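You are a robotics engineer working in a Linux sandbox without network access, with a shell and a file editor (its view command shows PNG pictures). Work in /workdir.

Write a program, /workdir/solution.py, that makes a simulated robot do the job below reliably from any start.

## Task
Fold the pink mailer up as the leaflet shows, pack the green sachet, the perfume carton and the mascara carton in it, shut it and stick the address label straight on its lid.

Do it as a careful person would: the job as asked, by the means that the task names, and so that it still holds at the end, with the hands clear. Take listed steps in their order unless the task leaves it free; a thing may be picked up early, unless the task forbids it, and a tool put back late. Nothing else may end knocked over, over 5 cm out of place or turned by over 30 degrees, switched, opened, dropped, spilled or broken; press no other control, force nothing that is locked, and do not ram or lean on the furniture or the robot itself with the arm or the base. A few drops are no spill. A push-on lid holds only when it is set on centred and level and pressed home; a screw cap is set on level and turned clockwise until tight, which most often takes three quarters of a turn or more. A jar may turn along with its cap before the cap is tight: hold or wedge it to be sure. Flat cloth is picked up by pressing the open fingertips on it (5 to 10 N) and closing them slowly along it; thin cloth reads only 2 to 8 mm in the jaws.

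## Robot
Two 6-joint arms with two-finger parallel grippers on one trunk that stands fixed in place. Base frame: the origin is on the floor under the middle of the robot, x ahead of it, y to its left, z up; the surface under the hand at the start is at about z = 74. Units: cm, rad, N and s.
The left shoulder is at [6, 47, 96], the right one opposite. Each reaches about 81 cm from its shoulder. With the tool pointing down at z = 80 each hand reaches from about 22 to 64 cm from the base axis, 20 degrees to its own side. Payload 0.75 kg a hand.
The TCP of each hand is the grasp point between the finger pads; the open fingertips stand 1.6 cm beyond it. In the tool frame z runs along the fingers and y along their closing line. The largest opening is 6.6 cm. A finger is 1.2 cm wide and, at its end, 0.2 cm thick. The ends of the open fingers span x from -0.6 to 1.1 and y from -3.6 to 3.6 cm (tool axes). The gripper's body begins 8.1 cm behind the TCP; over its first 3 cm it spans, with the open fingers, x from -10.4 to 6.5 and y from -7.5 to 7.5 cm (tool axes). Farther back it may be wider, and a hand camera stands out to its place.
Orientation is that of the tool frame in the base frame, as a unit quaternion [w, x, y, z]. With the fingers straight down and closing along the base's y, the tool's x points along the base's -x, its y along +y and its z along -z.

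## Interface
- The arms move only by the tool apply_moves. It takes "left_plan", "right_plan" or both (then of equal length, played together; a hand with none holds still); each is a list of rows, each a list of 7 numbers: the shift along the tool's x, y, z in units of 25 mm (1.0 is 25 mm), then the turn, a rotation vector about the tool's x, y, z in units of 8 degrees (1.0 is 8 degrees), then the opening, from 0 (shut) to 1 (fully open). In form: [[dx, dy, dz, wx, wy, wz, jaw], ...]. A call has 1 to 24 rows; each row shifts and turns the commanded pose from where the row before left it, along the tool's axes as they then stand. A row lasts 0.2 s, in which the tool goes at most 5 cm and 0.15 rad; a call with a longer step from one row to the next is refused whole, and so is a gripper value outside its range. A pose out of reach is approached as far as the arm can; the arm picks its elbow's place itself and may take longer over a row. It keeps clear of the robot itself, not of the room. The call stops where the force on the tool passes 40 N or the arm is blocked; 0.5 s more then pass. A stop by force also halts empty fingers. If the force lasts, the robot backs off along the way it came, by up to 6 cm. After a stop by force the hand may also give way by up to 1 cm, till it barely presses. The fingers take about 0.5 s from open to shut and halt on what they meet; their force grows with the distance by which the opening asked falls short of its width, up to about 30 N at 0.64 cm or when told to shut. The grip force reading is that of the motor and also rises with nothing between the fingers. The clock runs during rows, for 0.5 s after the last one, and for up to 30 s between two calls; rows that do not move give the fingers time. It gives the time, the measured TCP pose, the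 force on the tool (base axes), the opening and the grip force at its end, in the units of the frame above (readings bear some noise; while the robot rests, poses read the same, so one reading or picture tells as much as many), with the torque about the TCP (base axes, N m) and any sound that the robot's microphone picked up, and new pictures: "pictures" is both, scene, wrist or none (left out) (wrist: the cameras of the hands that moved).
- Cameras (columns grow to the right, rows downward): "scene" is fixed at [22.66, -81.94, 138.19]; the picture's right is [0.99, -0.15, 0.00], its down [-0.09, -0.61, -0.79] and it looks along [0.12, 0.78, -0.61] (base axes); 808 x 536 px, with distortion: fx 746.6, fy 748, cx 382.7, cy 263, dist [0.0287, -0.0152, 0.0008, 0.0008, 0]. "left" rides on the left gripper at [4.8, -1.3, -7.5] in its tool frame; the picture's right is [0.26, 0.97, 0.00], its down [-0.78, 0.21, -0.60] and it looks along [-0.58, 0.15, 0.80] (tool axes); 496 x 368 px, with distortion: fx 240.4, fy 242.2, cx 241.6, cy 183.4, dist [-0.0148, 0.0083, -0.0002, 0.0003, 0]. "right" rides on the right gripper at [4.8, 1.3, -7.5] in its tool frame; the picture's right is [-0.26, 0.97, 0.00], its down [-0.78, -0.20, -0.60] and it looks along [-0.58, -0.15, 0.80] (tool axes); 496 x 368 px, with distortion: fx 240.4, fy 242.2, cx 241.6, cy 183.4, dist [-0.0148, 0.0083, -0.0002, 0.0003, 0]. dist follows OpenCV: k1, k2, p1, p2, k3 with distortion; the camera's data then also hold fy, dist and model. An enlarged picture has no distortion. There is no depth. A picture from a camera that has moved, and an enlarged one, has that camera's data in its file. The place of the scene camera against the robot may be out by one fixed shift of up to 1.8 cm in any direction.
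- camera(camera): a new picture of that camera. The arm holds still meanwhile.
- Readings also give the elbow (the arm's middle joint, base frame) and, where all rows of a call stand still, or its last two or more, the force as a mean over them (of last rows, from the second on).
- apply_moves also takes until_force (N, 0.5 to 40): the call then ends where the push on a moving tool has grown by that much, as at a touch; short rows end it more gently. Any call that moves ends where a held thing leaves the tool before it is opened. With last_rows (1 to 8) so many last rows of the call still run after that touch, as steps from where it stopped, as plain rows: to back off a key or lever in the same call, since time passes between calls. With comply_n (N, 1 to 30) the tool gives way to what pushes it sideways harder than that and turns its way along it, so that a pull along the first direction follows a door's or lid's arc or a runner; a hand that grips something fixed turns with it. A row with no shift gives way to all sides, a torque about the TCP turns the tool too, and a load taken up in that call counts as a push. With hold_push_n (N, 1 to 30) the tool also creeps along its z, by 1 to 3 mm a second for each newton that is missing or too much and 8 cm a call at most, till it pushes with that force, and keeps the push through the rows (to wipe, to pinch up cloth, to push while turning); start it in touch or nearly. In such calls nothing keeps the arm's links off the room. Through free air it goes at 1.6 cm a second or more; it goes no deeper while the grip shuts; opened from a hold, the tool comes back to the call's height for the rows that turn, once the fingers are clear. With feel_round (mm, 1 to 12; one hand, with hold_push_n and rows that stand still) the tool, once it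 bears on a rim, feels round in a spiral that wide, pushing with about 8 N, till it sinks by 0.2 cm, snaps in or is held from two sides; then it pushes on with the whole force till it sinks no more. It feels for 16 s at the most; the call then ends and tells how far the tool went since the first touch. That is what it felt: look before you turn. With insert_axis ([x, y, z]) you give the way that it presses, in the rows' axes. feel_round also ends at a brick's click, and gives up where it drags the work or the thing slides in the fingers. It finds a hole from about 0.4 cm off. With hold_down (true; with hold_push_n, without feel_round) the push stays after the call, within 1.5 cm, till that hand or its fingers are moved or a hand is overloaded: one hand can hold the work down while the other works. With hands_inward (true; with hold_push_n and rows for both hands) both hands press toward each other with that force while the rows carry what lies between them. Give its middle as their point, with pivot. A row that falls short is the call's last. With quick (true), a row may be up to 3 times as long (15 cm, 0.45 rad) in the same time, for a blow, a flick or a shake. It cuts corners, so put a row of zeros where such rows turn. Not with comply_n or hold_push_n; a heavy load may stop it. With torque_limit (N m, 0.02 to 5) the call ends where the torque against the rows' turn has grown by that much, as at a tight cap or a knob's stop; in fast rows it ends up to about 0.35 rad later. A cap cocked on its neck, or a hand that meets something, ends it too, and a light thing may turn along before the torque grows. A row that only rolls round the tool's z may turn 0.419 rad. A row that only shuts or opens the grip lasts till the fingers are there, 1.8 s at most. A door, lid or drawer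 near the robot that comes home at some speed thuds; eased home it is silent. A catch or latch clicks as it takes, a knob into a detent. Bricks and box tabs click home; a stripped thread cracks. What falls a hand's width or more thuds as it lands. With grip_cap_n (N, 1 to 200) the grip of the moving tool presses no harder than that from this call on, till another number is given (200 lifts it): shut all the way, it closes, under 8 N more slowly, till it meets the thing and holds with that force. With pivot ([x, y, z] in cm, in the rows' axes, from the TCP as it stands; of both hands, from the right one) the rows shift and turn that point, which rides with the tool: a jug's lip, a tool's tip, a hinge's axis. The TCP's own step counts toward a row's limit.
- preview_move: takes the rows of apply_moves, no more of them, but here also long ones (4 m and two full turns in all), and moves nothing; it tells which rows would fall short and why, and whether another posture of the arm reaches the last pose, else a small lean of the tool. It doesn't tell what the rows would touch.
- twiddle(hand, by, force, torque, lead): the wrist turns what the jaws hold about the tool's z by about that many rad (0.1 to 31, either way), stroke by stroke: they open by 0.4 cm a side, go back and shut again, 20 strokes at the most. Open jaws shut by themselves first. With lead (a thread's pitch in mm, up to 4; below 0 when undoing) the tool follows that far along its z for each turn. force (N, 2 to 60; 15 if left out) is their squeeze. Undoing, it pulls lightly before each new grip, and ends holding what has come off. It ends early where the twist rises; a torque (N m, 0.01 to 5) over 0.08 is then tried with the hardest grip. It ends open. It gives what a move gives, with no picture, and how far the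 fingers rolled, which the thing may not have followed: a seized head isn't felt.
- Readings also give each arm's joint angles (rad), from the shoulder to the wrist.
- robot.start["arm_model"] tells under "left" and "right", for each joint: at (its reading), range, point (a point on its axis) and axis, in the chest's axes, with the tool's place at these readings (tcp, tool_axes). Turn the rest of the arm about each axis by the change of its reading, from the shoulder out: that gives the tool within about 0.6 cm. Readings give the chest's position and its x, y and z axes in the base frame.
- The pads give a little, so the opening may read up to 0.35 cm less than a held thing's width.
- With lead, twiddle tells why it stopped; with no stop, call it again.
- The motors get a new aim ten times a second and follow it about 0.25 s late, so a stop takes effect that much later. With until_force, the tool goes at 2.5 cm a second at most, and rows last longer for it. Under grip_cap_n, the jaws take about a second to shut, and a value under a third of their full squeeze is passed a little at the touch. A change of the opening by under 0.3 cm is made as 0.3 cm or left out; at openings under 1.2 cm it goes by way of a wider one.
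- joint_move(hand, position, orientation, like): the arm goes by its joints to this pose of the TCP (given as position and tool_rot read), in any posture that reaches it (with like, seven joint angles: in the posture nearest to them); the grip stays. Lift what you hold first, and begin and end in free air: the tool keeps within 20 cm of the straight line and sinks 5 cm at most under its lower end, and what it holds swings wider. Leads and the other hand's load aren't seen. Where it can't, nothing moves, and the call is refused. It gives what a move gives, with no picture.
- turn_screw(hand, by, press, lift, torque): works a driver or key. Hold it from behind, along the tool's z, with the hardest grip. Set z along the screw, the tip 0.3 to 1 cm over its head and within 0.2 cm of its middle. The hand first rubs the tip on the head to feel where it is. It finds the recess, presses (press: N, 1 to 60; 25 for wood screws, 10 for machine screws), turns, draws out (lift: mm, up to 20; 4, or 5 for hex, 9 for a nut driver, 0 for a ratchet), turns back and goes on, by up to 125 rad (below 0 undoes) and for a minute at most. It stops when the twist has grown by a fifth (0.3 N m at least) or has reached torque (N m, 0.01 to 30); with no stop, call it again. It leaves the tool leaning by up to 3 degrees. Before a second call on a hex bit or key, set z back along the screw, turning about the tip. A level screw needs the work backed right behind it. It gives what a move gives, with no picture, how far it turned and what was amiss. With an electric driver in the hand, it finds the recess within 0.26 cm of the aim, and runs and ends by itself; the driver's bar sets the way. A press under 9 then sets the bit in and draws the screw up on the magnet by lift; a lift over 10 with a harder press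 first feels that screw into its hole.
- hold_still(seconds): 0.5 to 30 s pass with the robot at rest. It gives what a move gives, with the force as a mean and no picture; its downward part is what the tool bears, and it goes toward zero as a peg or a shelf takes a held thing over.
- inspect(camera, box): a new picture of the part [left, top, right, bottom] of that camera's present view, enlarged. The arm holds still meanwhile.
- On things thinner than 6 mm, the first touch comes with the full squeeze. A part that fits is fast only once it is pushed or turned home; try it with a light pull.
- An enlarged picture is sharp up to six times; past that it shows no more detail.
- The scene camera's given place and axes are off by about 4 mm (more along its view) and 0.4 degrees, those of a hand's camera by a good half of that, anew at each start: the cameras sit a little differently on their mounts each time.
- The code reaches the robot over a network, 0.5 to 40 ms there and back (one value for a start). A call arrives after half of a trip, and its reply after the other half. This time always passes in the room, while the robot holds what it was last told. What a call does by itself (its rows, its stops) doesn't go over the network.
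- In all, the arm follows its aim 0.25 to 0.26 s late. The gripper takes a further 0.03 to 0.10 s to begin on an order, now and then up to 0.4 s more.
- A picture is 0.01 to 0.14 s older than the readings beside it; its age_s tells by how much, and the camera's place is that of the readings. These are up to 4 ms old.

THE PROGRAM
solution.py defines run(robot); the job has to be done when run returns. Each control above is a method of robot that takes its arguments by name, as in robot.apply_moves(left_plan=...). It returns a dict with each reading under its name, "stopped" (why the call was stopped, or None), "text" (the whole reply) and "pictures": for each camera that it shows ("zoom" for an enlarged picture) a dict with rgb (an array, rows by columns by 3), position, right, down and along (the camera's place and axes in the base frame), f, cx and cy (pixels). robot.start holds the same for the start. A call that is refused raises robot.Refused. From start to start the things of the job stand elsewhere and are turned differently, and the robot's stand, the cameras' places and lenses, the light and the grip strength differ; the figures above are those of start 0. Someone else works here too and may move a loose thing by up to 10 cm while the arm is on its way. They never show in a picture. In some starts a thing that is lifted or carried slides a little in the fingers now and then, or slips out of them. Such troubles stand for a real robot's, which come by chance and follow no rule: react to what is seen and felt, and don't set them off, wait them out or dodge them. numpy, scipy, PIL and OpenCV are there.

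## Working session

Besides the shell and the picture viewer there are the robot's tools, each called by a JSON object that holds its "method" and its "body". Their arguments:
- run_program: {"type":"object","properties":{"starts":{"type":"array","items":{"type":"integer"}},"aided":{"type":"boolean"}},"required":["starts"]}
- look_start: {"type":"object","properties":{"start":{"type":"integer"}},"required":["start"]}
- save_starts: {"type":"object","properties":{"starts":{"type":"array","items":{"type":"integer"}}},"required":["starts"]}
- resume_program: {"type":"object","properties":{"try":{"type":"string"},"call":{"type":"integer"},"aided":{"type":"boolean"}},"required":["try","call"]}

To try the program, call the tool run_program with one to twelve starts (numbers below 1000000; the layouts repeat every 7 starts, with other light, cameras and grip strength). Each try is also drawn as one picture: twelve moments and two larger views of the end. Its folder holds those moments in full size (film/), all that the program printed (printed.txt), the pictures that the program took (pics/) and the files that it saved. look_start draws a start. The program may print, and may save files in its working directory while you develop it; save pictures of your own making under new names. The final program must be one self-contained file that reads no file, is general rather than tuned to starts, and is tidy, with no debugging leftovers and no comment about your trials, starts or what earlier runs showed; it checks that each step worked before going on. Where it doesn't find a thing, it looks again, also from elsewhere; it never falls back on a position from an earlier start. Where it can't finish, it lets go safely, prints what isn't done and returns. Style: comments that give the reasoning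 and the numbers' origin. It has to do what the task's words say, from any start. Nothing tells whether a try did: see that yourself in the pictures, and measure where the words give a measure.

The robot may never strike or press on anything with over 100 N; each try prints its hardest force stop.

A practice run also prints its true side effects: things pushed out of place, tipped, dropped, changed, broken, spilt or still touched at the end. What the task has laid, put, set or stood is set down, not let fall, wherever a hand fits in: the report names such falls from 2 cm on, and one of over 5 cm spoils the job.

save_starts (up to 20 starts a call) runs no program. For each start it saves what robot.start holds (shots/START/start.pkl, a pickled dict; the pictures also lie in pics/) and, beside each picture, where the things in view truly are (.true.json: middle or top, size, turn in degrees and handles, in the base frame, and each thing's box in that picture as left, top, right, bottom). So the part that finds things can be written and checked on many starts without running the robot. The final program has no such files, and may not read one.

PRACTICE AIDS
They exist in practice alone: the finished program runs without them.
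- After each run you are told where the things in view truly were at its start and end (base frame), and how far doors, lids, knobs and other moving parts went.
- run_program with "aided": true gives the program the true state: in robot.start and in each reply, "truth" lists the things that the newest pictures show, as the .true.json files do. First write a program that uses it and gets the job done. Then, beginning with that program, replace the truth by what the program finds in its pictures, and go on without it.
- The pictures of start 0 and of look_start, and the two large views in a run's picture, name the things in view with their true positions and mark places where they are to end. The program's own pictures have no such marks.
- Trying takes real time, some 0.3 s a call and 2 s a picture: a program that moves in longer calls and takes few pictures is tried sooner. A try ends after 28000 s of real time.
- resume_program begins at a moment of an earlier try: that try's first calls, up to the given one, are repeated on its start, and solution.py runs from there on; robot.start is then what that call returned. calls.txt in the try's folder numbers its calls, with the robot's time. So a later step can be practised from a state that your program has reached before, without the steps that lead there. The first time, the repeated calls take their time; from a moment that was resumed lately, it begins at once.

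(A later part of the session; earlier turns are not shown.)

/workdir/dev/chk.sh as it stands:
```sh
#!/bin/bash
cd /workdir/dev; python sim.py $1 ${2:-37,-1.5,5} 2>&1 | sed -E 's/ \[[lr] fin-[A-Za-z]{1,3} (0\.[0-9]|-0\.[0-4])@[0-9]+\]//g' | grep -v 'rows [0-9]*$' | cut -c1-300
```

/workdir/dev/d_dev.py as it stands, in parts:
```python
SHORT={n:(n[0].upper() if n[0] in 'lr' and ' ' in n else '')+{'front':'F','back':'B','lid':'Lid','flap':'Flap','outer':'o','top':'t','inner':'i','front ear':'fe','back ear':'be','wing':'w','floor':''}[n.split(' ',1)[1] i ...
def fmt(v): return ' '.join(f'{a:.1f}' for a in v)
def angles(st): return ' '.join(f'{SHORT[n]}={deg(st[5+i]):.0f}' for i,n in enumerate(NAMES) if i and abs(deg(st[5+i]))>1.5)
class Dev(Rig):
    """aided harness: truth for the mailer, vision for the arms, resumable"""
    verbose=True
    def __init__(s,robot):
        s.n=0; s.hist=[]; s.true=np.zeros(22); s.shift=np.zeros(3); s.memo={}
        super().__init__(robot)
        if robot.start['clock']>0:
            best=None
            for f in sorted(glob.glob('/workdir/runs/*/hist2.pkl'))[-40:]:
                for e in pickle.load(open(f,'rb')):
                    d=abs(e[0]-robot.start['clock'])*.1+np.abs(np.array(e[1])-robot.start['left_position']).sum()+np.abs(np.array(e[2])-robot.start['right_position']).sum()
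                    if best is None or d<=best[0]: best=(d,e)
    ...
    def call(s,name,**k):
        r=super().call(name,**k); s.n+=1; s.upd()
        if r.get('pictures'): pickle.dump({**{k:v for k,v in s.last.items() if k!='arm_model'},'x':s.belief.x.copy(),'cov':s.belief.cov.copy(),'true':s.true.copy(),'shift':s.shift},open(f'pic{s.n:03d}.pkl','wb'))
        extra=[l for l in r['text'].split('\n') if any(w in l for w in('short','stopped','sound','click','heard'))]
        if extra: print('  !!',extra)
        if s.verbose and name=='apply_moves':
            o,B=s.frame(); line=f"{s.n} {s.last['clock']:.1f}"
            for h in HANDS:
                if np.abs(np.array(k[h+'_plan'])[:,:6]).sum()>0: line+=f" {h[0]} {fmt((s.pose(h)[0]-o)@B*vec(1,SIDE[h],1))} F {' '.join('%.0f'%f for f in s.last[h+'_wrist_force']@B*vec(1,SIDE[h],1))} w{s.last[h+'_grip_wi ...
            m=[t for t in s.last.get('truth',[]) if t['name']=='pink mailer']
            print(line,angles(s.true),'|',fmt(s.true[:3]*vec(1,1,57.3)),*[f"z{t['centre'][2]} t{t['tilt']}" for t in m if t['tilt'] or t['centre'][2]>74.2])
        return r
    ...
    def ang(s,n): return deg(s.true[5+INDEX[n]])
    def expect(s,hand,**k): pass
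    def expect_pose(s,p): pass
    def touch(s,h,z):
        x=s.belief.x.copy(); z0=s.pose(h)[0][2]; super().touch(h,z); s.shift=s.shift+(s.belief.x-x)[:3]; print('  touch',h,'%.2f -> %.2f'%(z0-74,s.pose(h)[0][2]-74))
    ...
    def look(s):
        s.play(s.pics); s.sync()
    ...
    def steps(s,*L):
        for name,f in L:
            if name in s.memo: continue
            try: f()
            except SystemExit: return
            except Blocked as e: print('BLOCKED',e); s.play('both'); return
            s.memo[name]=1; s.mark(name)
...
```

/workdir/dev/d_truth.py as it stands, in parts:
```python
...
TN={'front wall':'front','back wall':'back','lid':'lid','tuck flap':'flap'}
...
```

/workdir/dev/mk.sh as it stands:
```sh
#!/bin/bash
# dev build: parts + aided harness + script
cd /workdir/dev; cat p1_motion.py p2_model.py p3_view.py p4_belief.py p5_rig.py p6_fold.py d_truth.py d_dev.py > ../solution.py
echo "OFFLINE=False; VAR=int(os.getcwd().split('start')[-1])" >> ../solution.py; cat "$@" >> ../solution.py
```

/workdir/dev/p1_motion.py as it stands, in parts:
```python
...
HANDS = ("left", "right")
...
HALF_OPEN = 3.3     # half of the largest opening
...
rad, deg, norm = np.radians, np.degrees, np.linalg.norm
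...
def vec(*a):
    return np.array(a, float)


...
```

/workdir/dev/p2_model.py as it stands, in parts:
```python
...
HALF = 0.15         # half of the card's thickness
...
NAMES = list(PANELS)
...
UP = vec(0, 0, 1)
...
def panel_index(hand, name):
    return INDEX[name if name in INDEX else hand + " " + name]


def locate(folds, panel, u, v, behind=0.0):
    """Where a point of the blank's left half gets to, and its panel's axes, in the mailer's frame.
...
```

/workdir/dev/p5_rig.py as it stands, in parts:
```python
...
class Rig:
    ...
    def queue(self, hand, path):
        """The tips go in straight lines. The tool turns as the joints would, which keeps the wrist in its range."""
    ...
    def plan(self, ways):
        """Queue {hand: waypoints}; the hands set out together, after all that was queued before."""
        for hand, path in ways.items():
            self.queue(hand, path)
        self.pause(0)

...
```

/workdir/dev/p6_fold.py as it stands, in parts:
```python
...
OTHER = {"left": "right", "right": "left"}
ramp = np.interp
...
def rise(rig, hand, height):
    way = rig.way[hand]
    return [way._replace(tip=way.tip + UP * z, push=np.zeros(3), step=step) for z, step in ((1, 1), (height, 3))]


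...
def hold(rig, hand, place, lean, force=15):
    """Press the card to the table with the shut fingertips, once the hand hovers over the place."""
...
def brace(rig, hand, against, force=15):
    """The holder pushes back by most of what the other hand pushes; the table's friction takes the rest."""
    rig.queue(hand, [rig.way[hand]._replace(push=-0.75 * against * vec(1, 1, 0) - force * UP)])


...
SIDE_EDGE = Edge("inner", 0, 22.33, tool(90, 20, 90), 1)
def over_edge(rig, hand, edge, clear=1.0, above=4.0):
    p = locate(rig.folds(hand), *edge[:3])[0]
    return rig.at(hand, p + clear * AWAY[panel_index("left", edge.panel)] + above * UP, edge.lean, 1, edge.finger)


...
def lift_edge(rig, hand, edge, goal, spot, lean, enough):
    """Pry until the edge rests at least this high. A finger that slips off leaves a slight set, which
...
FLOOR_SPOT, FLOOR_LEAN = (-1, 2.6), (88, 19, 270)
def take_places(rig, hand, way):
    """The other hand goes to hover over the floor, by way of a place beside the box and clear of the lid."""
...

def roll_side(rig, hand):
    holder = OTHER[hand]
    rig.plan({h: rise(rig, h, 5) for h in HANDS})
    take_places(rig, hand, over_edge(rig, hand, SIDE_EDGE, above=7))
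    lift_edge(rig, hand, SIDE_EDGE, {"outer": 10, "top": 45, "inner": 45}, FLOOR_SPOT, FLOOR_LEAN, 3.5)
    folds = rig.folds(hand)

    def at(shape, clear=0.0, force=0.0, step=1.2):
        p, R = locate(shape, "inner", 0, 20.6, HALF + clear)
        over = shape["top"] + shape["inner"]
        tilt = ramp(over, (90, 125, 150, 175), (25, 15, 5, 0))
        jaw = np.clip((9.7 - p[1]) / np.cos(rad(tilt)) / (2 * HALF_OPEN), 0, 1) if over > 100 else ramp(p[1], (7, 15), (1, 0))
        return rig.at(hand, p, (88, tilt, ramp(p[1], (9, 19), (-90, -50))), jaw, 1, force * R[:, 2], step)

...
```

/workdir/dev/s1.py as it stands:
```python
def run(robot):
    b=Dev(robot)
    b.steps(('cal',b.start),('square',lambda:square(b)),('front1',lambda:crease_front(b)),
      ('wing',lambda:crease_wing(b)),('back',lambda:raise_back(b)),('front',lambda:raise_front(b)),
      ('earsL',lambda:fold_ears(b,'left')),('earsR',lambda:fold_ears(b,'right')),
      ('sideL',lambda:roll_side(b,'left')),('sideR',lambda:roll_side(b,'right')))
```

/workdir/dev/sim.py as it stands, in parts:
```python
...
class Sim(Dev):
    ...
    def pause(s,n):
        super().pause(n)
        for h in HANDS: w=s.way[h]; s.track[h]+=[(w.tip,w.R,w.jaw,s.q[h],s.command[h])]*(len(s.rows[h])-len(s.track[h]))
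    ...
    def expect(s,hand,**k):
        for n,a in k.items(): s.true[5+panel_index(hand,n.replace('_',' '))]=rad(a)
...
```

View /workdir/runs/031_start1/film.png

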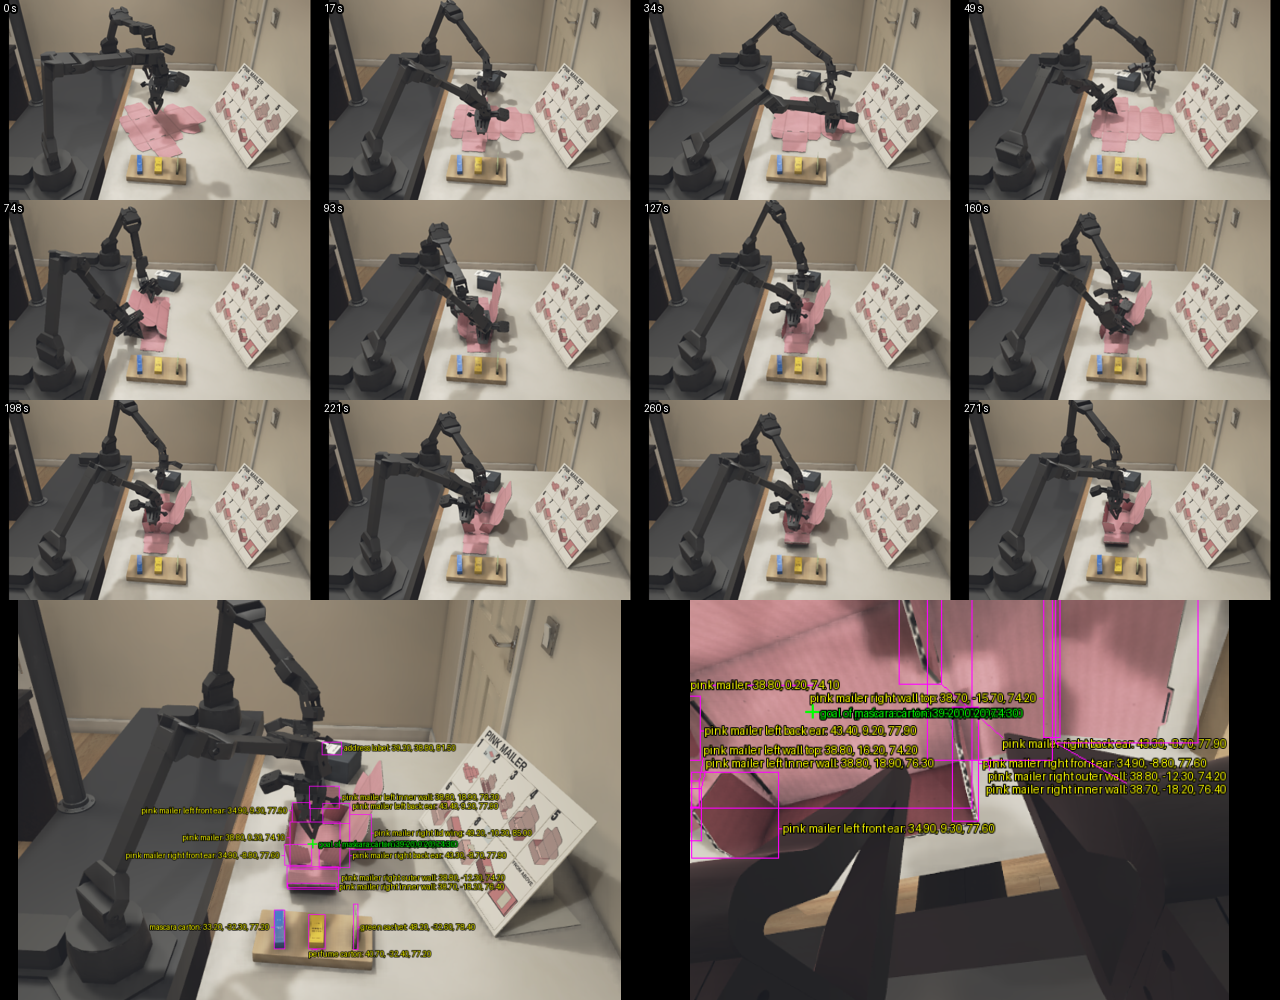

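```bash
cd /workdir/dev
python - <<'E'
s=open('p6_fold.py').read()
s=s.replace('''def roll_side(rig, hand):
    holder = OTHER[hand]
    rig.plan({h: rise(rig, h, 5) for h in HANDS})
    take_places(rig, hand, over_edge(rig, hand, SIDE_EDGE, above=7))
    lift_edge(rig, hand, SIDE_EDGE, {"outer": 10, "top": 45, "inner": 45}, FLOOR_SPOT, FLOOR_LEAN, 3.5)
''','''def crease_side(rig, hand):
    rig.plan({h: rise(rig, h, 5) for h in HANDS})
    take_places(rig, hand, over_edge(rig, hand, SIDE_EDGE, above=7))
    lift_edge(rig, hand, SIDE_EDGE, {"outer": 10, "top": 45, "inner": 45}, FLOOR_SPOT, FLOOR_LEAN, 3.5)


def roll_side(rig, hand):
    holder = OTHER[hand]
''')
open('p6_fold.py','w').write(s)
E
cat > s3.py <<'E'
def run(robot):
    b=Dev(robot); P=b.play; st={'n':0}
    def play(*a,**k):
        if 'pryR' in b.memo:
            st['n']+=1
            if st['n']==2: k['chunk']=1
            if st['n']==3: raise SystemExit
        P(*a,**k)
    b.play=play
    b.steps(('pryR',lambda:crease_side(b,'right')),('sideR',lambda:roll_side(b,'right')))
E
./mk.sh s3.py
```

```text
(no output)
```

{"method": "resume_program", "body": {"try": "031_start1", "call": 78, "aided": true}}

```text
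start 1: the program ran to its end; ended at 214 s after 24 calls; force stops 0; side effects: swap box is still touched; picture: runs/032_start1/film.png
truly, at the start (base frame, cm): pink mailer middle [35.0, -4.4, 74.1], turned -60.0 degrees; green sachet middle [48.2, -32.6, 78.4], turned -91.0 degrees; pink mailer inside top [35.4, -4.2, 74.3], turned -60.0 degrees; perfume carton middle [40.7, -32.4, 77.2], turned -89.0 degrees; mascara carton middle [33.2, -32.3, 77.2], turned -83.0 degrees; address label middle [39.2, 38.8, 81.5], turned -110.0 degrees; sample block middle [40.2, -32.4, 75.2], turned -91.0 degrees; pink mailer left outer wall middle [28.8, 6.4, 74.1], turned to -0.0 degrees (shut 90.0, open 0.0); pink mailer right inner wall middle [44.7, -21.3, 74.1], turned to 0.0 degrees (shut 90.0, open 0.0); pink mailer left back ear middle [36.9, 9.9, 74.1], turned to 0.0 degrees (shut 90.0, open 0.0); pink mailer right wall top middle [43.0, -18.3, 74.1], turned to 0.0 degrees (shut 90.0, open 0.0); pink mailer back wall middle [42.7, 0.0, 74.1], turned to -0.0 degrees (shut 90.0, open 0.0); pink mailer right front ear middle [33.2, -18.7, 74.1], turned to -0.0 degrees (shut 90.0, open 0.0); pink mailer left wall top middle [27.1, 9.5, 74.1], turned to 0.0 degrees (shut 90.0, open 0.0); pink mailer right outer wall middle [41.3, -15.3, 74.1], turned to -0.0 degrees (shut 90.0, open 0.0); pink mailer left front ear middle [21.8, 1.3, 74.1], turned to -0.0 degrees (shut 90.0, open 0.0)
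truly, at the end (base frame, cm): pink mailer middle [39.0, 0.6, 74.1], turned -88.0 degrees; green sachet middle [48.2, -32.6, 78.4], turned -91.0 degrees; pink mailer inside top [39.4, 0.6, 74.3], turned -88.0 degrees; perfume carton middle [40.7, -32.4, 77.2], turned -89.0 degrees; mascara carton middle [33.2, -32.3, 77.2], turned -83.0 degrees; address label middle [39.2, 38.8, 81.5], turned -110.0 degrees; pink mailer front wall middle [32.7, 0.4, 77.2], turned to 77.3 degrees (shut 90.0, open 0.0); pink mailer left front ear middle [34.8, 9.5, 77.6], turned to 89.7 degrees (shut 90.0, open 0.0); pink mailer right front ear middle [35.5, -8.5, 77.6], turned to 90.6 degrees (shut 90.0, open 0.0); pink mailer left back ear middle [43.2, 9.7, 77.9], turned to 91.2 degrees (shut 90.0, open 0.0); pink mailer right inner wall middle [39.7, -17.9, 76.4], turned to 45.2 degrees (shut 90.0, open 0.0); pink mailer right outer wall middle [39.5, -11.9, 74.2], turned to 0.2 degrees (shut 90.0, open 0.0); pink mailer right back ear middle [43.9, -8.1, 77.9], turned to 92.4 degrees (shut 90.0, open 0.0); pink mailer back wall middle [45.9, 0.9, 77.0], turned to 66.1 degrees (shut 90.0, open 0.0); pink mailer left outer wall middle [38.5, 13.1, 74.2], turned to 0.1 degrees (shut 90.0, open 0.0); pink mailer right wall top middle [39.6, -15.4, 74.2], turned to 0.2 degrees (shut 90.0, open 0.0)
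truly, parts that move: pink mailer left outer wall turns from 90 (shut) to 0 (open) degrees: -0 at the start, -0 to 1.4 on the way, 0.1 at the end; pink mailer right inner wall turns from 90 (shut) to 0 (open) degrees: 0 at the start, -0.1 to 85 on the way, 45.2 at the end; pink mailer left back ear turns from 90 (shut) to 0 (open) degrees: 0 at the start, -13.1 to 158.9 on the way, 91.2 at the end; pink mailer right wall top turns from 90 (shut) to 0 (open) degrees: 0 at the start, -1.5 to 13.1 on the way, 0.2 at the end; pink mailer back wall turns from 90 (shut) to 0 (open) degrees: -0 at the start, -0 to 138.9 on the way, 66.1 at the end; pink mailer right front ear turns from 90 (shut) to 0 (open) degrees: -0 at the start, -28.7 to 157.3 on the way, 90.6 at the end; pink mailer left wall top turns from 90 (shut) to 0 (open) degrees: 0 at the start, 0 to 0.9 on the way, 0.5 at the end; pink mailer right outer wall turns from 90 (shut) to 0 (open) degrees: -0 at the start, -0.1 to 10.4 on the way, 0.2 at the end
18.5 4.4 F -4 16 2 w6.6; F=77 B=66 Lfe=90 Lbe=91 Lw=3 Rt=13 Ri=17 Rfe=91 Rbe=92 | 38.9 0.3 0.5
84 191.1 l -1.4 2.8 0.2 F -2 7 20 w0.0; r -0.1 13.6 7.4 F -4 5 10 w6.5; F=77 B=66 Lfe=90 Lbe=91 Lw=3 Rt=4 Ri=85 Rfe=91 Rbe=92 | 38.9 0.3 0.6
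85 192.8 l -1.4 2.8 0.3 F -4 9 20 w0.0; r -0.6 11.1 7.2 F -5 4 0 w6.6; F=77 B=66 Lfe=90 Lbe=91 Lw=3 Ri=45 Rfe=91 Rbe=92 | 38.9 0.3 0.6
86 195.6 l -1.6 2.8 1.9 F 2 -2 -3 w0.0; r 0.1 19.0 8.2 F 0 1 -4 w6.6; F=77 B=66 Lfe=90 Lbe=91 Lw=3 Ri=43 Rfe=91 Rbe=92 | 38.8 0.4 0.5
87 196.5 l -1.2 2.6 2.9 F 6 -6 -4 w0.0; r 0.0 18.7 9.5 F -1 0 -4 w6.6; F=77 B=66 Lfe=90 Lbe=91 Lw=3 Ri=43 Rfe=91 Rbe=92 | 38.8 0.4 0.5
== mark pryR call 87 t 196.5
88 202.1 l -1.4 2.7 0.4 F -2 1 7 w0.0; r -0.0 22.0 3.3 F 0 0 3 w0.0; F=77 B=66 Lfe=90 Lbe=91 Lw=3 Ri=43 Rfe=91 Rbe=92 | 38.8 0.4 0.5
89 203.0 l -1.4 2.8 0.3 F -1 -0 14 w0.0; F=77 B=66 Lfe=90 Lbe=91 Lw=3 Ri=43 Rfe=91 Rbe=92 | 38.8 0.4 0.5
  touch left 0.29 -> 0.30
90 203.7 l -1.4 2.8 0.2 F 1 1 21 w0.0; r 0.1 21.3 3.0 F -9 8 6 w0.0; F=77 B=66 Lfe=90 Lbe=91 Lw=3 Ri=43 Rfe=91 Rbe=92 | 38.8 0.4 0.7
91 204.4 r 0.8 21.4 2.7 F -10 17 14 w0.0; F=77 B=66 Lfe=90 Lbe=91 Lw=3 Rt=-2 Ri=40 Rfe=91 Rbe=92 | 39.0 0.6 1.9
92 205.1 r 0.9 20.8 3.4 F -4 10 7 w0.0; F=77 B=66 Lfe=90 Lbe=91 Lw=3 Ri=49 Rfe=91 Rbe=92 | 39.0 0.6 2.2
93 205.8 l -1.2 2.9 0.3 F -1 4 20 w0.0; r 0.5 19.1 4.2 F -0 2 -2 w0.0; F=77 B=66 Lfe=90 Lbe=91 Lw=3 Rt=3 Ri=64 Rfe=91 Rbe=92 | 39.0 0.6 2.2
94 206.6 r 0.3 18.5 4.7 F -0 1 -4 w0.0; F=77 B=66 Lfe=90 Lbe=91 Lw=3 Rt=4 Ri=67 Rfe=91 Rbe=92 | 39.0 0.6 2.2
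95 207.3 r 0.3 17.9 5.5 F 0 2 -5 w0.0; F=77 B=66 Lfe=90 Lbe=91 Lw=3 Ro=5 Rt=5 Ri=68 Rfe=91 Rbe=92 | 39.0 0.6 2.2
96 208.0 l -1.2 3.0 0.3 F -2 6 19 w0.0; r 0.1 17.0 6.0 F 0 0 -3 w0.0; F=77 B=66 Lfe=90 Lbe=91 Lw=3 Ro=7 Rt=6 Ri=74 Rfe=91 Rbe=92 | 39.0 0.6 2.2
97 208.7 r 0.2 16.3 6.4 F -0 2 -4 w0.0; F=77 B=66 Lfe=90 Lbe=91 Lw=3 Ro=10 Rt=7 Ri=77 Rfe=91 Rbe=92 | 39.0 0.6 2.2
98 209.4 r -0.1 15.5 7.0 F -0 2 -5 w0.0; F=77 B=66 Lfe=90 Lbe=91 Lw=3 Ro=10 Rt=8 Ri=82 Rfe=91 Rbe=92 | 39.0 0.6 2.1
99 210.6 l -1.2 3.0 0.3 F -2 6 19 w0.0; r -0.4 14.2 7.5 F -4 3 1 w0.6; F=77 B=66 Lfe=90 Lbe=91 Lw=3 Ri=45 Rfe=91 Rbe=92 | 39.0 0.6 2.2
100 211.8 r -0.8 13.1 7.2 F -3 3 2 w1.1; F=77 B=66 Lfe=90 Lbe=91 Lw=3 Ri=45 Rfe=91 Rbe=92 | 39.0 0.6 2.2
101 213.1 l -1.2 2.9 0.3 F -1 6 20 w0.0; r -0.9 12.6 7.2 F -5 3 2 w2.0; F=77 B=66 Lfe=90 Lbe=91 Lw=3 Ri=45 Rfe=91 Rbe=92 | 39.0 0.6 2.2
102 214.3 r -0.8 12.2 7.5 F -5 4 2 w2.8; F=77 B=66 Lfe=90 Lbe=91 Lw=3 Ri=45 Rfe=91 Rbe=92 | 39.0 0.6 2.2
```

```bash
cd /workdir/dev
python - <<'E'
s=open('p6_fold.py').read()
i=s.index('def crease_side')
s=s[:i]+'''def crease_side(rig, hand):
    rig.plan({h: rise(rig, h, 5) for h in HANDS})
    take_places(rig, hand, over_edge(rig, hand, SIDE_EDGE, above=7))
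    lift_edge(rig, hand, SIDE_EDGE, {"inner": 75}, FLOOR_SPOT, FLOOR_LEAN, 3.0)


def lift_side(rig, hand):
    holder = OTHER[hand]

    def at(outer, inner, jaw, clear=0.0, beyond=0.0, step=1.5):
        p, R = locate({"outer": outer, "top": 0, "inner": inner}, "inner", 0, 20.2 + beyond, clear)
        return rig.at(hand, p, (90, 90 - outer - inner, 90), jaw, step=step)

    rig.plan({hand: [at(0, 70, 1, 1.2, 5, 3)]})
    hold(rig, holder, FLOOR_SPOT, FLOOR_LEAN)
    rig.plan({hand: [at(0, 70, 1, 1.2, -0.3), at(0, 70, 0.6, 0.5), at(0, 70, 0.3), at(0, 70, 0)]})
    rig.pause(2)
    rig.play()
    rig.plan({hand: [at(outer, inner, 0) for outer, inner in ((10, 68), (22, 62), (35, 55), (50, 47), (65, 35))]})
    rig.expect(hand, outer=65, inner=35)
    rig.play()
    rig.plan({hand: [at(42, 44, 0), at(42, 44, 0.8, step=0.5)]})
    rig.pause(2)
    rig.plan({hand: [at(42, 44, 0.8, 0, 5, 3)]})
    rig.expect(hand, outer=35, inner=42)
    rig.play()


def roll_side(rig, hand):
    holder = OTHER[hand]
    rig.look()
    folds = rig.folds(hand)

    def at(outer, inner, clear=0.0, force=0.0, step=1.2):
        shape = {"outer": outer, "top": ramp(inner, (0, 130, 178), (0, 8, 60)), "inner": inner}
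        shape["inner"] -= shape["top"]
        p, R = locate(shape, "inner", 0, 20.3, HALF + clear)
        tilt = ramp(inner, (90, 125, 150, 175), (25, 15, 5, 0))
        jaw = np.clip((9.7 - p[1]) / np.cos(rad(tilt)) / (2 * HALF_OPEN), 0, 1) if inner > 70 else 0
        rig.expect(hand, **shape)
        return rig.at(hand, p, (88, tilt, ramp(p[1], (9, 19), (-90, -50))), jaw, 1, force * R[:, 2], step)

    outside = at(folds["outer"], folds["inner"], 1.5, step=2)
    rig.plan({hand: [rig.way[hand]._replace(jaw=0), outside._replace(tip=outside.tip + 6 * UP, step=4), outside]})
    for outer, inner in [(folds["outer"] + (92 - folds["outer"]) * t, folds["inner"] + 18 * t) for t in (0, 0.25, 0.5, 0.75, 1)] + [(92, a) for a in (75, 90, 105, 120)]:
        rig.queue(hand, [at(outer, inner, force=3)])
        brace(rig, holder, rig.way[hand].push)
        rig.pause(0)
        if outer > 60: rig.play()
    rig.plan({holder: rise(rig, holder, 8) + [rig.at(holder, (-3, 14, 11), FLOOR_LEAN, 0)]})
    rig.play("both")
    for inner in (135, 150, 165, 178):
        rig.plan({hand: [at(90, inner, force=2, step=0.8)]})
        rig.play()
    rig.plan({hand: [rig.at(hand, (0, 8.97, 2), (90, 0, 270), 0)]})
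    rig.pause(3)
    rig.play("both")
    rig.plan({hand: [rig.at(hand, (0, 8.97, 2), (90, 0, 270), 0.6)]})
    rig.pause(2)
    rig.plan({hand: rise(rig, hand, 8)})
    rig.look()
'''
open('p6_fold.py','w').write(s)
s=open('s1.py').read()
s=s.replace("('sideL',lambda:roll_side(b,'left')),('sideR',lambda:roll_side(b,'right')))","""('pryR',lambda:crease_side(b,'right')),('liftR',lambda:lift_side(b,'right')),('sideR',lambda:roll_side(b,'right')),
      ('pryL',lambda:crease_side(b,'left')),('liftL',lambda:lift_side(b,'left')),('sideL',lambda:roll_side(b,'left')))""")
open('s1.py','w').write(s)
E
./chk.sh s1.py | sed -n '/earsR/,$p'; cat ../runs/032_start1/calls.txt | sed -n '1,3p;8,11p' | cut -c1-150
```

```text
== earsR t 122
== pryR t 137
lift_side:307 rows 10 [r fin-Ri -0.6@8] [r brkt-Flap -0.5@9]
== liftR t 146
roll_side:340 rows 1 [r cube-Lid 0.8@0]
roll_side:343 rows 4 [r cube-Lid 0.7@0] [r cube-Rw 0.7@0]
roll_side:347 rows 7 [r cube-Lid 0.7@0] [r cube-Rw 0.7@0]
== sideR t 166
hold:51 rows 5 [r rail-Rt 0.8@4] [r rail-Ri 0.8@4]
pry:107 rows 24 [r rail-Rt 0.8@0] [r rail-Ri 0.8@0]
lift_edge:137 rows 9 [r rail-Rt 0.8@0] [r rail-Ri 0.8@0]
== pryL t 184
hold:51 rows 6 [r rail-Rt 0.8@4] [r rail-Ri 0.8@4]
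lift_side:304 rows 9 [r rail-Rt 0.8@0] [r rail-Ri 0.8@0]
lift_side:307 rows 10 [l fin-Li -0.6@8] [r rail-Rt 0.8@0] [r rail-Ri 0.8@0] [l brkt-Flap -0.5@9]
lift_side:312 rows 8 [r rail-Rt 0.8@0] [r rail-Ri 0.8@0]
== liftL t 193
roll_side:335 rows 32 [r rail-Rt 0.8@24] [r rail-Ri 0.8@24]
roll_side:335 rows 3 [r rail-Rt 0.8@0] [r rail-Ri 0.8@0]
roll_side:335 rows 3 [r rail-Rt 0.8@0] [r rail-Ri 0.8@0]
roll_side:335 rows 3 [l cube-Lw 0.5@2] [r rail-Rt 0.8@0] [r rail-Ri 0.8@0]
roll_side:335 rows 1 [l cube-Lw 0.3@0] [r rail-Rt 0.8@0] [r rail-Ri 0.8@0]
roll_side:335 rows 1 [l cube-Lw 0.4@0] [r rail-Rt 0.8@0] [r rail-Ri 0.8@0]
roll_side:335 rows 1 [l cube-Lw 0.4@0] [r rail-Rt 0.8@0] [r rail-Ri 0.8@0]
roll_side:337 rows 8 [l cube-Lw 0.4@0]
roll_side:340 rows 1 [l cube-Lw 0.4@0]
roll_side:340 rows 1 [l cube-Lw 0.5@0]
roll_side:340 rows 1 [l cube-Lw 0.4@0]
roll_side:340 rows 1 [l cube-Lid 0.8@0] [l cube-Lw 0.4@0]
roll_side:343 rows 4 [l cube-Lid 0.7@0] [l cube-Lw 0.2@0]
roll_side:347 rows 7 [l cube-Lid 0.7@0] [l cube-Lw 0.2@0]
== sideL t 213
1 2.3 s apply_moves
2 5.9 s apply_moves
3 11.4 s apply_moves
8 24.7 s apply_moves
9 26.8 s apply_moves
10 29.0 s apply_moves
11 29.9 s apply_moves
```

```bash
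cd /workdir/dev; sed -i 's/((10, 68), (22, 62), (35, 55), (50, 47), (65, 35))/((10, 68), (22, 60), (35, 50), (55, 35))/; s/outer=65, inner=35/outer=55, inner=35/; s/at(42, 44, /at(36, 46, /g; s/outer=35, inner=42/outer=30, inner=42/' p6_fold.py; ./chk.sh s1.py | sed -n '/earsR/,/sideR/p'; cat > s3.py <<'E'
def run(robot):
    b=Dev(robot)
    b.steps(('liftR',lambda:lift_side(b,'right')),('sideR',lambda:roll_side(b,'right')))
E
./mk.sh s3.py
```

```text
== earsR t 122
== pryR t 137
== liftR t 145
roll_side:340 rows 1 [r cube-Lid 0.8@0]
roll_side:343 rows 4 [r cube-Lid 0.7@0] [r cube-Rw 0.7@0]
roll_side:347 rows 7 [r cube-Lid 0.7@0] [r cube-Rw 0.7@0]
== sideR t 166
```

{"method": "resume_program", "body": {"try": "032_start1", "call": 87, "aided": true}}

```text
start 1: the program ran to its end; ended at 231 s after 21 calls; force stops 0; side effects: none; picture: runs/033_start1/film.png
truly, at the start (base frame, cm): pink mailer middle [35.0, -4.4, 74.1], turned -60.0 degrees; green sachet middle [48.2, -32.6, 78.4], turned -91.0 degrees; pink mailer inside top [35.4, -4.2, 74.3], turned -60.0 degrees; perfume carton middle [40.7, -32.4, 77.2], turned -89.0 degrees; mascara carton middle [33.2, -32.3, 77.2], turned -83.0 degrees; address label middle [39.2, 38.8, 81.5], turned -110.0 degrees; sample block middle [40.2, -32.4, 75.2], turned -91.0 degrees; pink mailer left outer wall middle [28.8, 6.4, 74.1], turned to -0.0 degrees (shut 90.0, open 0.0); pink mailer right inner wall middle [44.7, -21.3, 74.1], turned to 0.0 degrees (shut 90.0, open 0.0); pink mailer left back ear middle [36.9, 9.9, 74.1], turned to 0.0 degrees (shut 90.0, open 0.0); pink mailer right wall top middle [43.0, -18.3, 74.1], turned to 0.0 degrees (shut 90.0, open 0.0); pink mailer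 back wall middle [42.7, 0.0, 74.1], turned to -0.0 degrees (shut 90.0, open 0.0); pink mailer right front ear middle [33.2, -18.7, 74.1], turned to -0.0 degrees (shut 90.0, open 0.0); pink mailer left wall top middle [27.1, 9.5, 74.1], turned to 0.0 degrees (shut 90.0, open 0.0); pink mailer right outer wall middle [41.3, -15.3, 74.1], turned to -0.0 degrees (shut 90.0, open 0.0); pink mailer left front ear middle [21.8, 1.3, 74.1], turned to -0.0 degrees (shut 90.0, open 0.0)
truly, at the end (base frame, cm): pink mailer middle [38.7, 0.5, 74.1], turned -89.0 degrees; green sachet middle [48.2, -32.6, 78.4], turned -91.0 degrees; pink mailer inside top [39.1, 0.5, 74.3], turned -89.0 degrees; perfume carton middle [40.7, -32.4, 77.2], turned -89.0 degrees; mascara carton middle [33.2, -32.3, 77.2], turned -83.0 degrees; address label middle [39.2, 38.8, 81.5], turned -110.0 degrees; pink mailer right front ear middle [34.9, -8.5, 77.6], turned to 90.6 degrees (shut 90.0, open 0.0); pink mailer right back ear middle [43.4, -8.3, 77.9], turned to 92.4 degrees (shut 90.0, open 0.0); pink mailer right inner wall middle [38.9, -16.5, 79.6], turned to 44.0 degrees (shut 90.0, open 0.0); pink mailer right outer wall middle [38.8, -11.8, 75.3], turned to 21.3 degrees (shut 90.0, open 0.0); pink mailer right wall top middle [38.8, -15.0, 76.6], turned to 1.3 degrees (shut 90.0, open 0.0); pink mailer left front ear middle [34.7, 9.5, 77.6], turned to 89.7 degrees (shut 90.0, open 0.0); pink mailer right lid wing middle [49.2, -9.9, 85.0], turned to 0.1 degrees (shut 90.0, open 0.0); pink mailer left back ear middle [43.2, 9.5, 77.9], turned to 91.3 degrees (shut 90.0, open 0.0); pink mailer left outer wall middle [38.6, 13.0, 74.2], turned to 0.0 degrees (shut 90.0, open 0.0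); pink mailer left wall top middle [38.5, 16.5, 74.2], turned to 0.5 degrees (shut 90.0, open 0.0)
truly, parts that move: pink mailer left outer wall turns from 90 (shut) to 0 (open) degrees: -0 at the start, -0 to -0 on the way, 0 at the end; pink mailer right inner wall turns from 90 (shut) to 0 (open) degrees: 0 at the start, -0.1 to 85 on the way, 44 at the end; pink mailer left back ear turns from 90 (shut) to 0 (open) degrees: 0 at the start, 0 to 91.3 on the way, 91.3 at the end; pink mailer right wall top turns from 90 (shut) to 0 (open) degrees: 0 at the start, -0.4 to 13.1 on the way, 1.3 at the end; pink mailer back wall turns from 90 (shut) to 0 (open) degrees: -0 at the start, -0 to 66.2 on the way, 66.2 at the end; pink mailer right front ear turns from 90 (shut) to 0 (open) degrees: -0 at the start, -0 to 90.7 on the way, 90.6 at the end; pink mailer left wall top turns from 90 (shut) to 0 (open) degrees: 0 at the start, 0 to 0.5 on the way, 0.5 at the end; pink mailer right outer wall turns from 90 (shut) to 0 (open) degrees: -0 at the start, -0.1 to 52.6 on the way, 21.3 at the end
.2 l -1.3 2.7 0.3 F -1 2 21 w0.0; r 0.1 17.7 4.0 F -3 2 0 w0.2; F=77 B=66 Lfe=90 Lbe=91 Lw=3 Ro=3 Rt=4 Ri=62 Rfe=91 Rbe=92 | 38.8 0.4 0.5
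90 203.3 r 0.2 13.6 9.4 F -4 5 -4 w0.2; F=77 B=66 Lfe=90 Lbe=91 Lw=3 Ro=53 Ri=36 Rfe=91 Rbe=92 | 38.8 0.4 0.5
91 205.6 r 0.2 16.3 13.2 F 0 1 -4 w5.3; F=77 B=66 Lfe=90 Lbe=91 Lw=3 Ro=53 Ri=44 Rfe=91 Rbe=92 | 38.8 -0.3 0.5
== mark liftR call 91 t 205.6
92 206.3 F=77 B=66 Lfe=90 Lbe=91 Lw=3 Ro=53 Ri=44 Rfe=91 Rbe=92 | 38.8 -0.3 0.5
93 211.9 r 0.1 15.0 11.9 F 0 -1 3 w0.0; F=77 B=66 Lfe=90 Lbe=91 Lw=3 Ro=22 Ri=44 Rfe=91 Rbe=92 | 38.8 0.4 0.5
94 213.4 l -1.3 3.4 0.3 F -1 3 19 w0.0; r -0.3 10.9 10.1 F -4 4 2 w0.0; F=77 B=66 Lfe=90 Lbe=91 Lw=3 Ro=22 Ri=44 Rfe=91 Rbe=92 | 38.8 0.3 0.5
95 214.3 l -1.3 3.5 0.2 F -2 4 20 w0.0; r -0.3 9.0 10.0 F -4 5 0 w0.0; F=77 B=66 Lfe=90 Lbe=91 Lw=3 Ro=22 Ri=44 Rfe=91 Rbe=92 | 38.8 0.3 0.5
96 215.2 l -1.3 3.5 0.2 F -0 1 19 w0.0; r -0.4 7.3 9.6 F -5 5 1 w0.0; F=77 B=66 Lfe=90 Lbe=91 Lw=3 Ro=22 Ri=44 Rfe=91 Rbe=92 | 38.8 0.3 0.5
97 216.2 l -1.3 3.5 0.2 F 1 1 20 w0.0; r -0.1 5.6 8.6 F -6 6 1 w0.0; F=77 B=66 Lfe=90 Lbe=91 Lw=3 Ro=22 Ri=44 Rfe=91 Rbe=92 | 38.8 0.3 0.5
98 217.3 l -1.3 3.4 0.3 F 1 -1 19 w0.0; r -0.4 7.7 6.4 F 3 -3 0 w5.0; F=77 B=66 Lfe=90 Lbe=91 Lw=3 Ro=22 Ri=44 Rfe=91 Rbe=92 | 38.8 0.3 0.5
99 218.0 l -1.3 3.4 0.3 F 2 -2 17 w0.0; r -0.3 7.7 5.5 F 0 -2 2 w5.2; F=77 B=66 Lfe=90 Lbe=91 Lw=3 Ro=22 Ri=44 Rfe=91 Rbe=92 | 38.8 0.3 0.5
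100 219.2 l -1.4 3.4 0.3 F -1 1 18 w0.0; r -0.0 8.0 4.8 F -4 4 1 w4.8; F=77 B=66 Lfe=90 Lbe=91 Lw=3 Ro=22 Ri=44 Rfe=91 Rbe=92 | 38.8 0.3 0.5
101 220.4 l -1.4 3.4 0.3 F -2 1 19 w0.0; r 0.2 8.3 4.1 F -5 6 2 w4.3; F=77 B=66 Lfe=90 Lbe=91 Lw=3 Ro=22 Ri=44 Rfe=91 Rbe=92 | 38.8 0.3 0.5
102 222.8 l -3.2 14.1 11.3 F 5 -5 -1 w0.0; F=77 B=66 Lfe=90 Lbe=91 Lw=3 Ro=21 Ri=44 Rfe=91 Rbe=92 | 38.7 0.5 0.6
103 224.0 r 0.3 8.5 3.9 F -5 5 2 w3.5; F=77 B=66 Lfe=90 Lbe=91 Lw=3 Ro=21 Ri=44 Rfe=91 Rbe=92 | 38.7 0.5 0.6
104 225.3 r 0.4 8.9 3.4 F -6 5 3 w2.9; F=77 B=66 Lfe=90 Lbe=91 Lw=3 Ro=21 Ri=44 Rfe=91 Rbe=92 | 38.7 0.5 0.6
105 226.5 r 0.5 9.3 2.9 F -4 5 1 w2.0; F=77 B=66 Lfe=90 Lbe=91 Lw=3 Ro=21 Ri=44 Rfe=91 Rbe=92 | 38.7 0.5 0.6
106 227.2 r 0.4 9.7 2.7 F -5 7 0 w1.2; F=77 B=66 Lfe=90 Lbe=91 Lw=3 Ro=21 Ri=44 Rfe=91 Rbe=92 | 38.7 0.5 0.6
107 228.7 r 0.3 9.2 2.0 F -5 5 1 w0.0; F=77 B=66 Lfe=90 Lbe=91 Lw=3 Ro=21 Ri=44 Rfe=91 Rbe=92 | 38.7 0.5 0.7
108 231.1 r 0.3 9.2 9.7 F 0 1 -4 w4.0; F=77 B=66 Lfe=90 Lbe=91 Lw=3 Ro=21 Ri=44 Rfe=91 Rbe=92 | 38.7 0.5 0.6
== mark sideR call 108 t 231.1
```

```bash
cd /workdir/dev; python - <<'E'
s=open('d_dev.py').read()
s=s.replace("    def expect(s,hand,**k): pass\n","""    def expect(s,hand,**k):
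        for n,a in k.items(): s.true[5+panel_index(hand,n)]=rad(a)
""")
s=s.replace("def angles(st): return ' '.join(f'{SHORT[n]}={deg(st[5+i]):.0f}' for i,n in enumerate(NAMES) if i and abs(deg(st[5+i]))>1.5)",
"def angles(st,seen=NAMES,old=None): return ' '.join(f'{SHORT[n]}{\"=\" if n in seen else \"?\"}{deg(st[5+i]):.0f}' for i,n in enumerate(NAMES) if i and (abs(deg(st[5+i]))>1.5 if old is None else abs(deg(st[5+i]-old[5+i]))>1))")
s=s.replace("""            print(line,angles(s.true),'|',fmt(s.true[:3]*vec(1,1,57.3)),""","""            seen=[TN.get(t['name'][12:]) for t in s.last.get('truth',[])]; old=s.shown if not r.get('pictures') else None
            s.shown=s.true.copy() if old is None else np.where(abs(deg(s.true-old))>1,s.true,old)
            print(line,angles(s.true,seen,old),'|',fmt(s.true[:3]*vec(1,1,57.3)),""")
s=s.replace("    verbose=True\n","    verbose=True; shown=None\n")
open('d_dev.py','w').write(s)
s=open('p6_fold.py').read()
s=s.replace("outer=30, inner=42","outer=23, inner=43")
open('p6_fold.py','w').write(s)
E
cat > s3.py <<'E'
def run(robot):
    b=Dev(robot); b.expect('right',outer=22)
    b.steps(('liftR',lambda:lift_side(b,'right')),('sideR',lambda:roll_side(b,'right')))
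E
./mk.sh s3.py;  ./chk.sh s1.py | sed -n '/earsR/,/sideR/p'
```

```text
== earsR t 122
== pryR t 137
== liftR t 145
roll_side:340 rows 1 [r cube-Lid 0.8@0]
roll_side:343 rows 4 [r cube-Lid 0.7@0] [r cube-Rw 0.7@0]
roll_side:347 rows 7 [r cube-Lid 0.7@0] [r cube-Rw 0.7@0]
== sideR t 165
```

{"method": "resume_program", "body": {"try": "033_start1", "call": 91, "aided": true}}

```text
start 1: the program ran to its end; ended at 230 s after 15 calls; force stops 0; side effects: none; picture: runs/034_start1/film.png
truly, at the start (base frame, cm): pink mailer middle [35.0, -4.4, 74.1], turned -60.0 degrees; green sachet middle [48.2, -32.6, 78.4], turned -91.0 degrees; pink mailer inside top [35.4, -4.2, 74.3], turned -60.0 degrees; perfume carton middle [40.7, -32.4, 77.2], turned -89.0 degrees; mascara carton middle [33.2, -32.3, 77.2], turned -83.0 degrees; address label middle [39.2, 38.8, 81.5], turned -110.0 degrees; sample block middle [40.2, -32.4, 75.2], turned -91.0 degrees; pink mailer left outer wall middle [28.8, 6.4, 74.1], turned to -0.0 degrees (shut 90.0, open 0.0); pink mailer right inner wall middle [44.7, -21.3, 74.1], turned to 0.0 degrees (shut 90.0, open 0.0); pink mailer left back ear middle [36.9, 9.9, 74.1], turned to 0.0 degrees (shut 90.0, open 0.0); pink mailer right wall top middle [43.0, -18.3, 74.1], turned to 0.0 degrees (shut 90.0, open 0.0); pink mailer back wall middle [42.7, 0.0, 74.1], turned to -0.0 degrees (shut 90.0, open 0.0); pink mailer right front ear middle [33.2, -18.7, 74.1], turned to -0.0 degrees (shut 90.0, open 0.0); pink mailer left wall top middle [27.1, 9.5, 74.1], turned to 0.0 degrees (shut 90.0, open 0.0); pink mailer right outer wall middle [41.3, -15.3, 74.1], turned to -0.0 degrees (shut 90.0, open 0.0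); pink mailer left front ear middle [21.8, 1.3, 74.1], turned to -0.0 degrees (shut 90.0, open 0.0)
truly, at the end (base frame, cm): pink mailer middle [38.7, 0.4, 74.1], turned -89.0 degrees; green sachet middle [48.2, -32.6, 78.4], turned -91.0 degrees; pink mailer inside top [39.1, 0.4, 74.3], turned -89.0 degrees; perfume carton middle [40.7, -32.4, 77.2], turned -89.0 degrees; mascara carton middle [33.2, -32.3, 77.2], turned -83.0 degrees; address label middle [39.2, 38.8, 81.5], turned -110.0 degrees; pink mailer right front ear middle [34.9, -8.6, 77.6], turned to 90.6 degrees (shut 90.0, open 0.0); pink mailer right back ear middle [43.4, -8.4, 77.9], turned to 92.4 degrees (shut 90.0, open 0.0); pink mailer right inner wall middle [38.9, -16.6, 79.6], turned to 45.4 degrees (shut 90.0, open 0.0); pink mailer right outer wall middle [38.8, -11.9, 75.3], turned to 21.4 degrees (shut 90.0, open 0.0); pink mailer left front ear middle [34.7, 9.4, 77.6], turned to 89.7 degrees (shut 90.0, open 0.0); pink mailer right lid wing middle [49.3, -10.0, 85.0], turned to 0.1 degrees (shut 90.0, open 0.0); pink mailer right wall top middle [38.9, -15.1, 76.6], turned to 0.2 degrees (shut 90.0, open 0.0); pink mailer left wall top middle [38.5, 16.4, 74.2], turned to 0.5 degrees (shut 90.0, open 0.0); pink mailer left back ear middle [43.2, 9.4, 77.9], turned to 91.3 degrees (shut 90.0, open 0.0); pink mailer left outer wall middle [38.6, 12.9, 74.2], turned to 0.0 degrees (shut 90.0, open 0.0)
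truly, parts that move: pink mailer left outer wall turns from 90 (shut) to 0 (open) degrees: -0 at the start, -0 to -0 on the way, 0 at the end; pink mailer right inner wall turns from 90 (shut) to 0 (open) degrees: 0 at the start, 0 to 79 on the way, 45.4 at the end; pink mailer left back ear turns from 90 (shut) to 0 (open) degrees: 0 at the start, 0 to 91.3 on the way, 91.3 at the end; pink mailer right wall top turns from 90 (shut) to 0 (open) degrees: 0 at the start, -0.4 to 7.4 on the way, 0.2 at the end; pink mailer back wall turns from 90 (shut) to 0 (open) degrees: -0 at the start, -0 to 66.1 on the way, 66.1 at the end; pink mailer right front ear turns from 90 (shut) to 0 (open) degrees: -0 at the start, -0 to 90.6 on the way, 90.6 at the end; pink mailer left wall top turns from 90 (shut) to 0 (open) degrees: 0 at the start, 0 to 0.5 on the way, 0.5 at the end; pink mailer right outer wall turns from 90 (shut) to 0 (open) degrees: -0 at the start, -0 to 54.9 on the way, 21.4 at the end
resume 0.09 liftR
92 206.3 F=77 B=66 Lfe=90 Lbe=91 Lw?3 Ro?22 Ri=44 Rfe=91 Rbe=92 | 38.8 0.4 0.5
93 212.1 l -1.3 2.7 0.3 F 0 2 20 w0.0; r 0.1 18.1 6.3 F -4 3 2 w0.0; Ri=52 | 38.8 0.3 0.5
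94 214.6 l -1.3 2.7 0.2 F -2 4 18 w0.0; r -0.2 8.7 9.8 F -4 5 1 w0.0; Ro=55 Rt=7 Ri=79 | 38.8 0.3 0.6
95 215.8 l -1.3 2.7 0.2 F 1 0 18 w0.0; r -0.4 5.6 8.6 F -4 5 1 w0.0; Ro=21 Rt=0 Ri=46 | 38.8 0.3 0.5
96 216.9 l -1.3 2.7 0.3 F 1 -0 20 w0.0; r -0.3 7.6 6.6 F 2 -2 1 w5.0;  | 38.8 0.3 0.5
97 217.6 l -1.3 2.7 0.3 F 2 -2 20 w0.0; r -0.3 7.7 5.6 F 1 -2 2 w5.2;  | 38.8 0.3 0.5
98 218.3 l -1.3 2.7 0.3 F -3 2 19 w0.0; r -0.1 8.0 4.8 F -5 6 1 w4.8;  | 38.8 0.3 0.5
99 219.5 l -1.3 2.7 0.3 F -1 -2 18 w0.0; r 0.2 8.3 4.1 F -3 6 1 w4.3;  | 38.8 0.3 0.5
100 221.9 l -3.4 13.9 11.2 F 5 -5 -1 w0.0; F=77 B=66 Lfe=90 Lbe=91 Lw?3 Ro=21 Ri=45 Rfe=91 Rbe=92 | 38.7 0.4 0.6
101 222.8 r 0.2 8.5 3.8 F -4 6 1 w3.5;  | 38.7 0.4 0.6
102 224.0 r 0.4 8.8 3.4 F -5 6 1 w2.9;  | 38.7 0.4 0.6
103 225.3 r 0.5 9.3 2.9 F -5 7 1 w2.0;  | 38.7 0.4 0.7
104 226.5 r 0.5 9.7 2.8 F -4 6 2 w1.2;  | 38.7 0.4 0.7
105 228.0 r 0.4 8.9 2.1 F -3 4 0 w0.0; F=77 B=66 Lfe=90 Lbe?91 Lw?3 Ro=21 Ri=45 Rfe=91 Rbe=92 | 38.7 0.4 0.7
106 230.3 r 0.2 9.2 9.9 F -0 1 -3 w4.0; F?77 B?66 Lfe=90 Lbe=91 Lw?3 Ro=21 Ri=45 Rfe=91 Rbe=92 | 38.7 0.4 0.7
== mark sideR call 106 t 230.3
```

```bash
cd /workdir/dev; python - <<'E'
s=open('p6_fold.py').read()
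s=s.replace('''    for outer, inner in [(folds["outer"] + (92 - folds["outer"]) * t, folds["inner"] + 18 * t) for t in (0, 0.25, 0.5, 0.75, 1)] + [(92, a) for a in (75, 90, 105, 120)]:''',
'''    for outer, inner in [(folds["outer"], folds["inner"]), (30, 68), (42, 85), (55, 88), (70, 88), (82, 88), (92, 90), (92, 105), (92, 120)]:''')
s=s.replace('''if inner > 70 else 0''','''if outer > 60 else 0''').replace('''"inner", 0, 20.3, HALF + clear)''','''"inner", 0, 20.0, HALF + clear)''').replace("if outer > 60: rig.play()","if outer > 40: rig.play()")
open('p6_fold.py','w').write(s)
E
./mk.sh s3.py;  ./chk.sh s1.py | sed -n '/earsR/,/sideR/p'
```

```text
== earsR t 122
== pryR t 137
== liftR t 145
roll_side:343 rows 4 [r cube-Lid 0.7@0] [r cube-Rw 0.7@0]
roll_side:347 rows 7 [r cube-Lid 0.7@0] [r cube-Rw 0.7@0]
== sideR t 165
```

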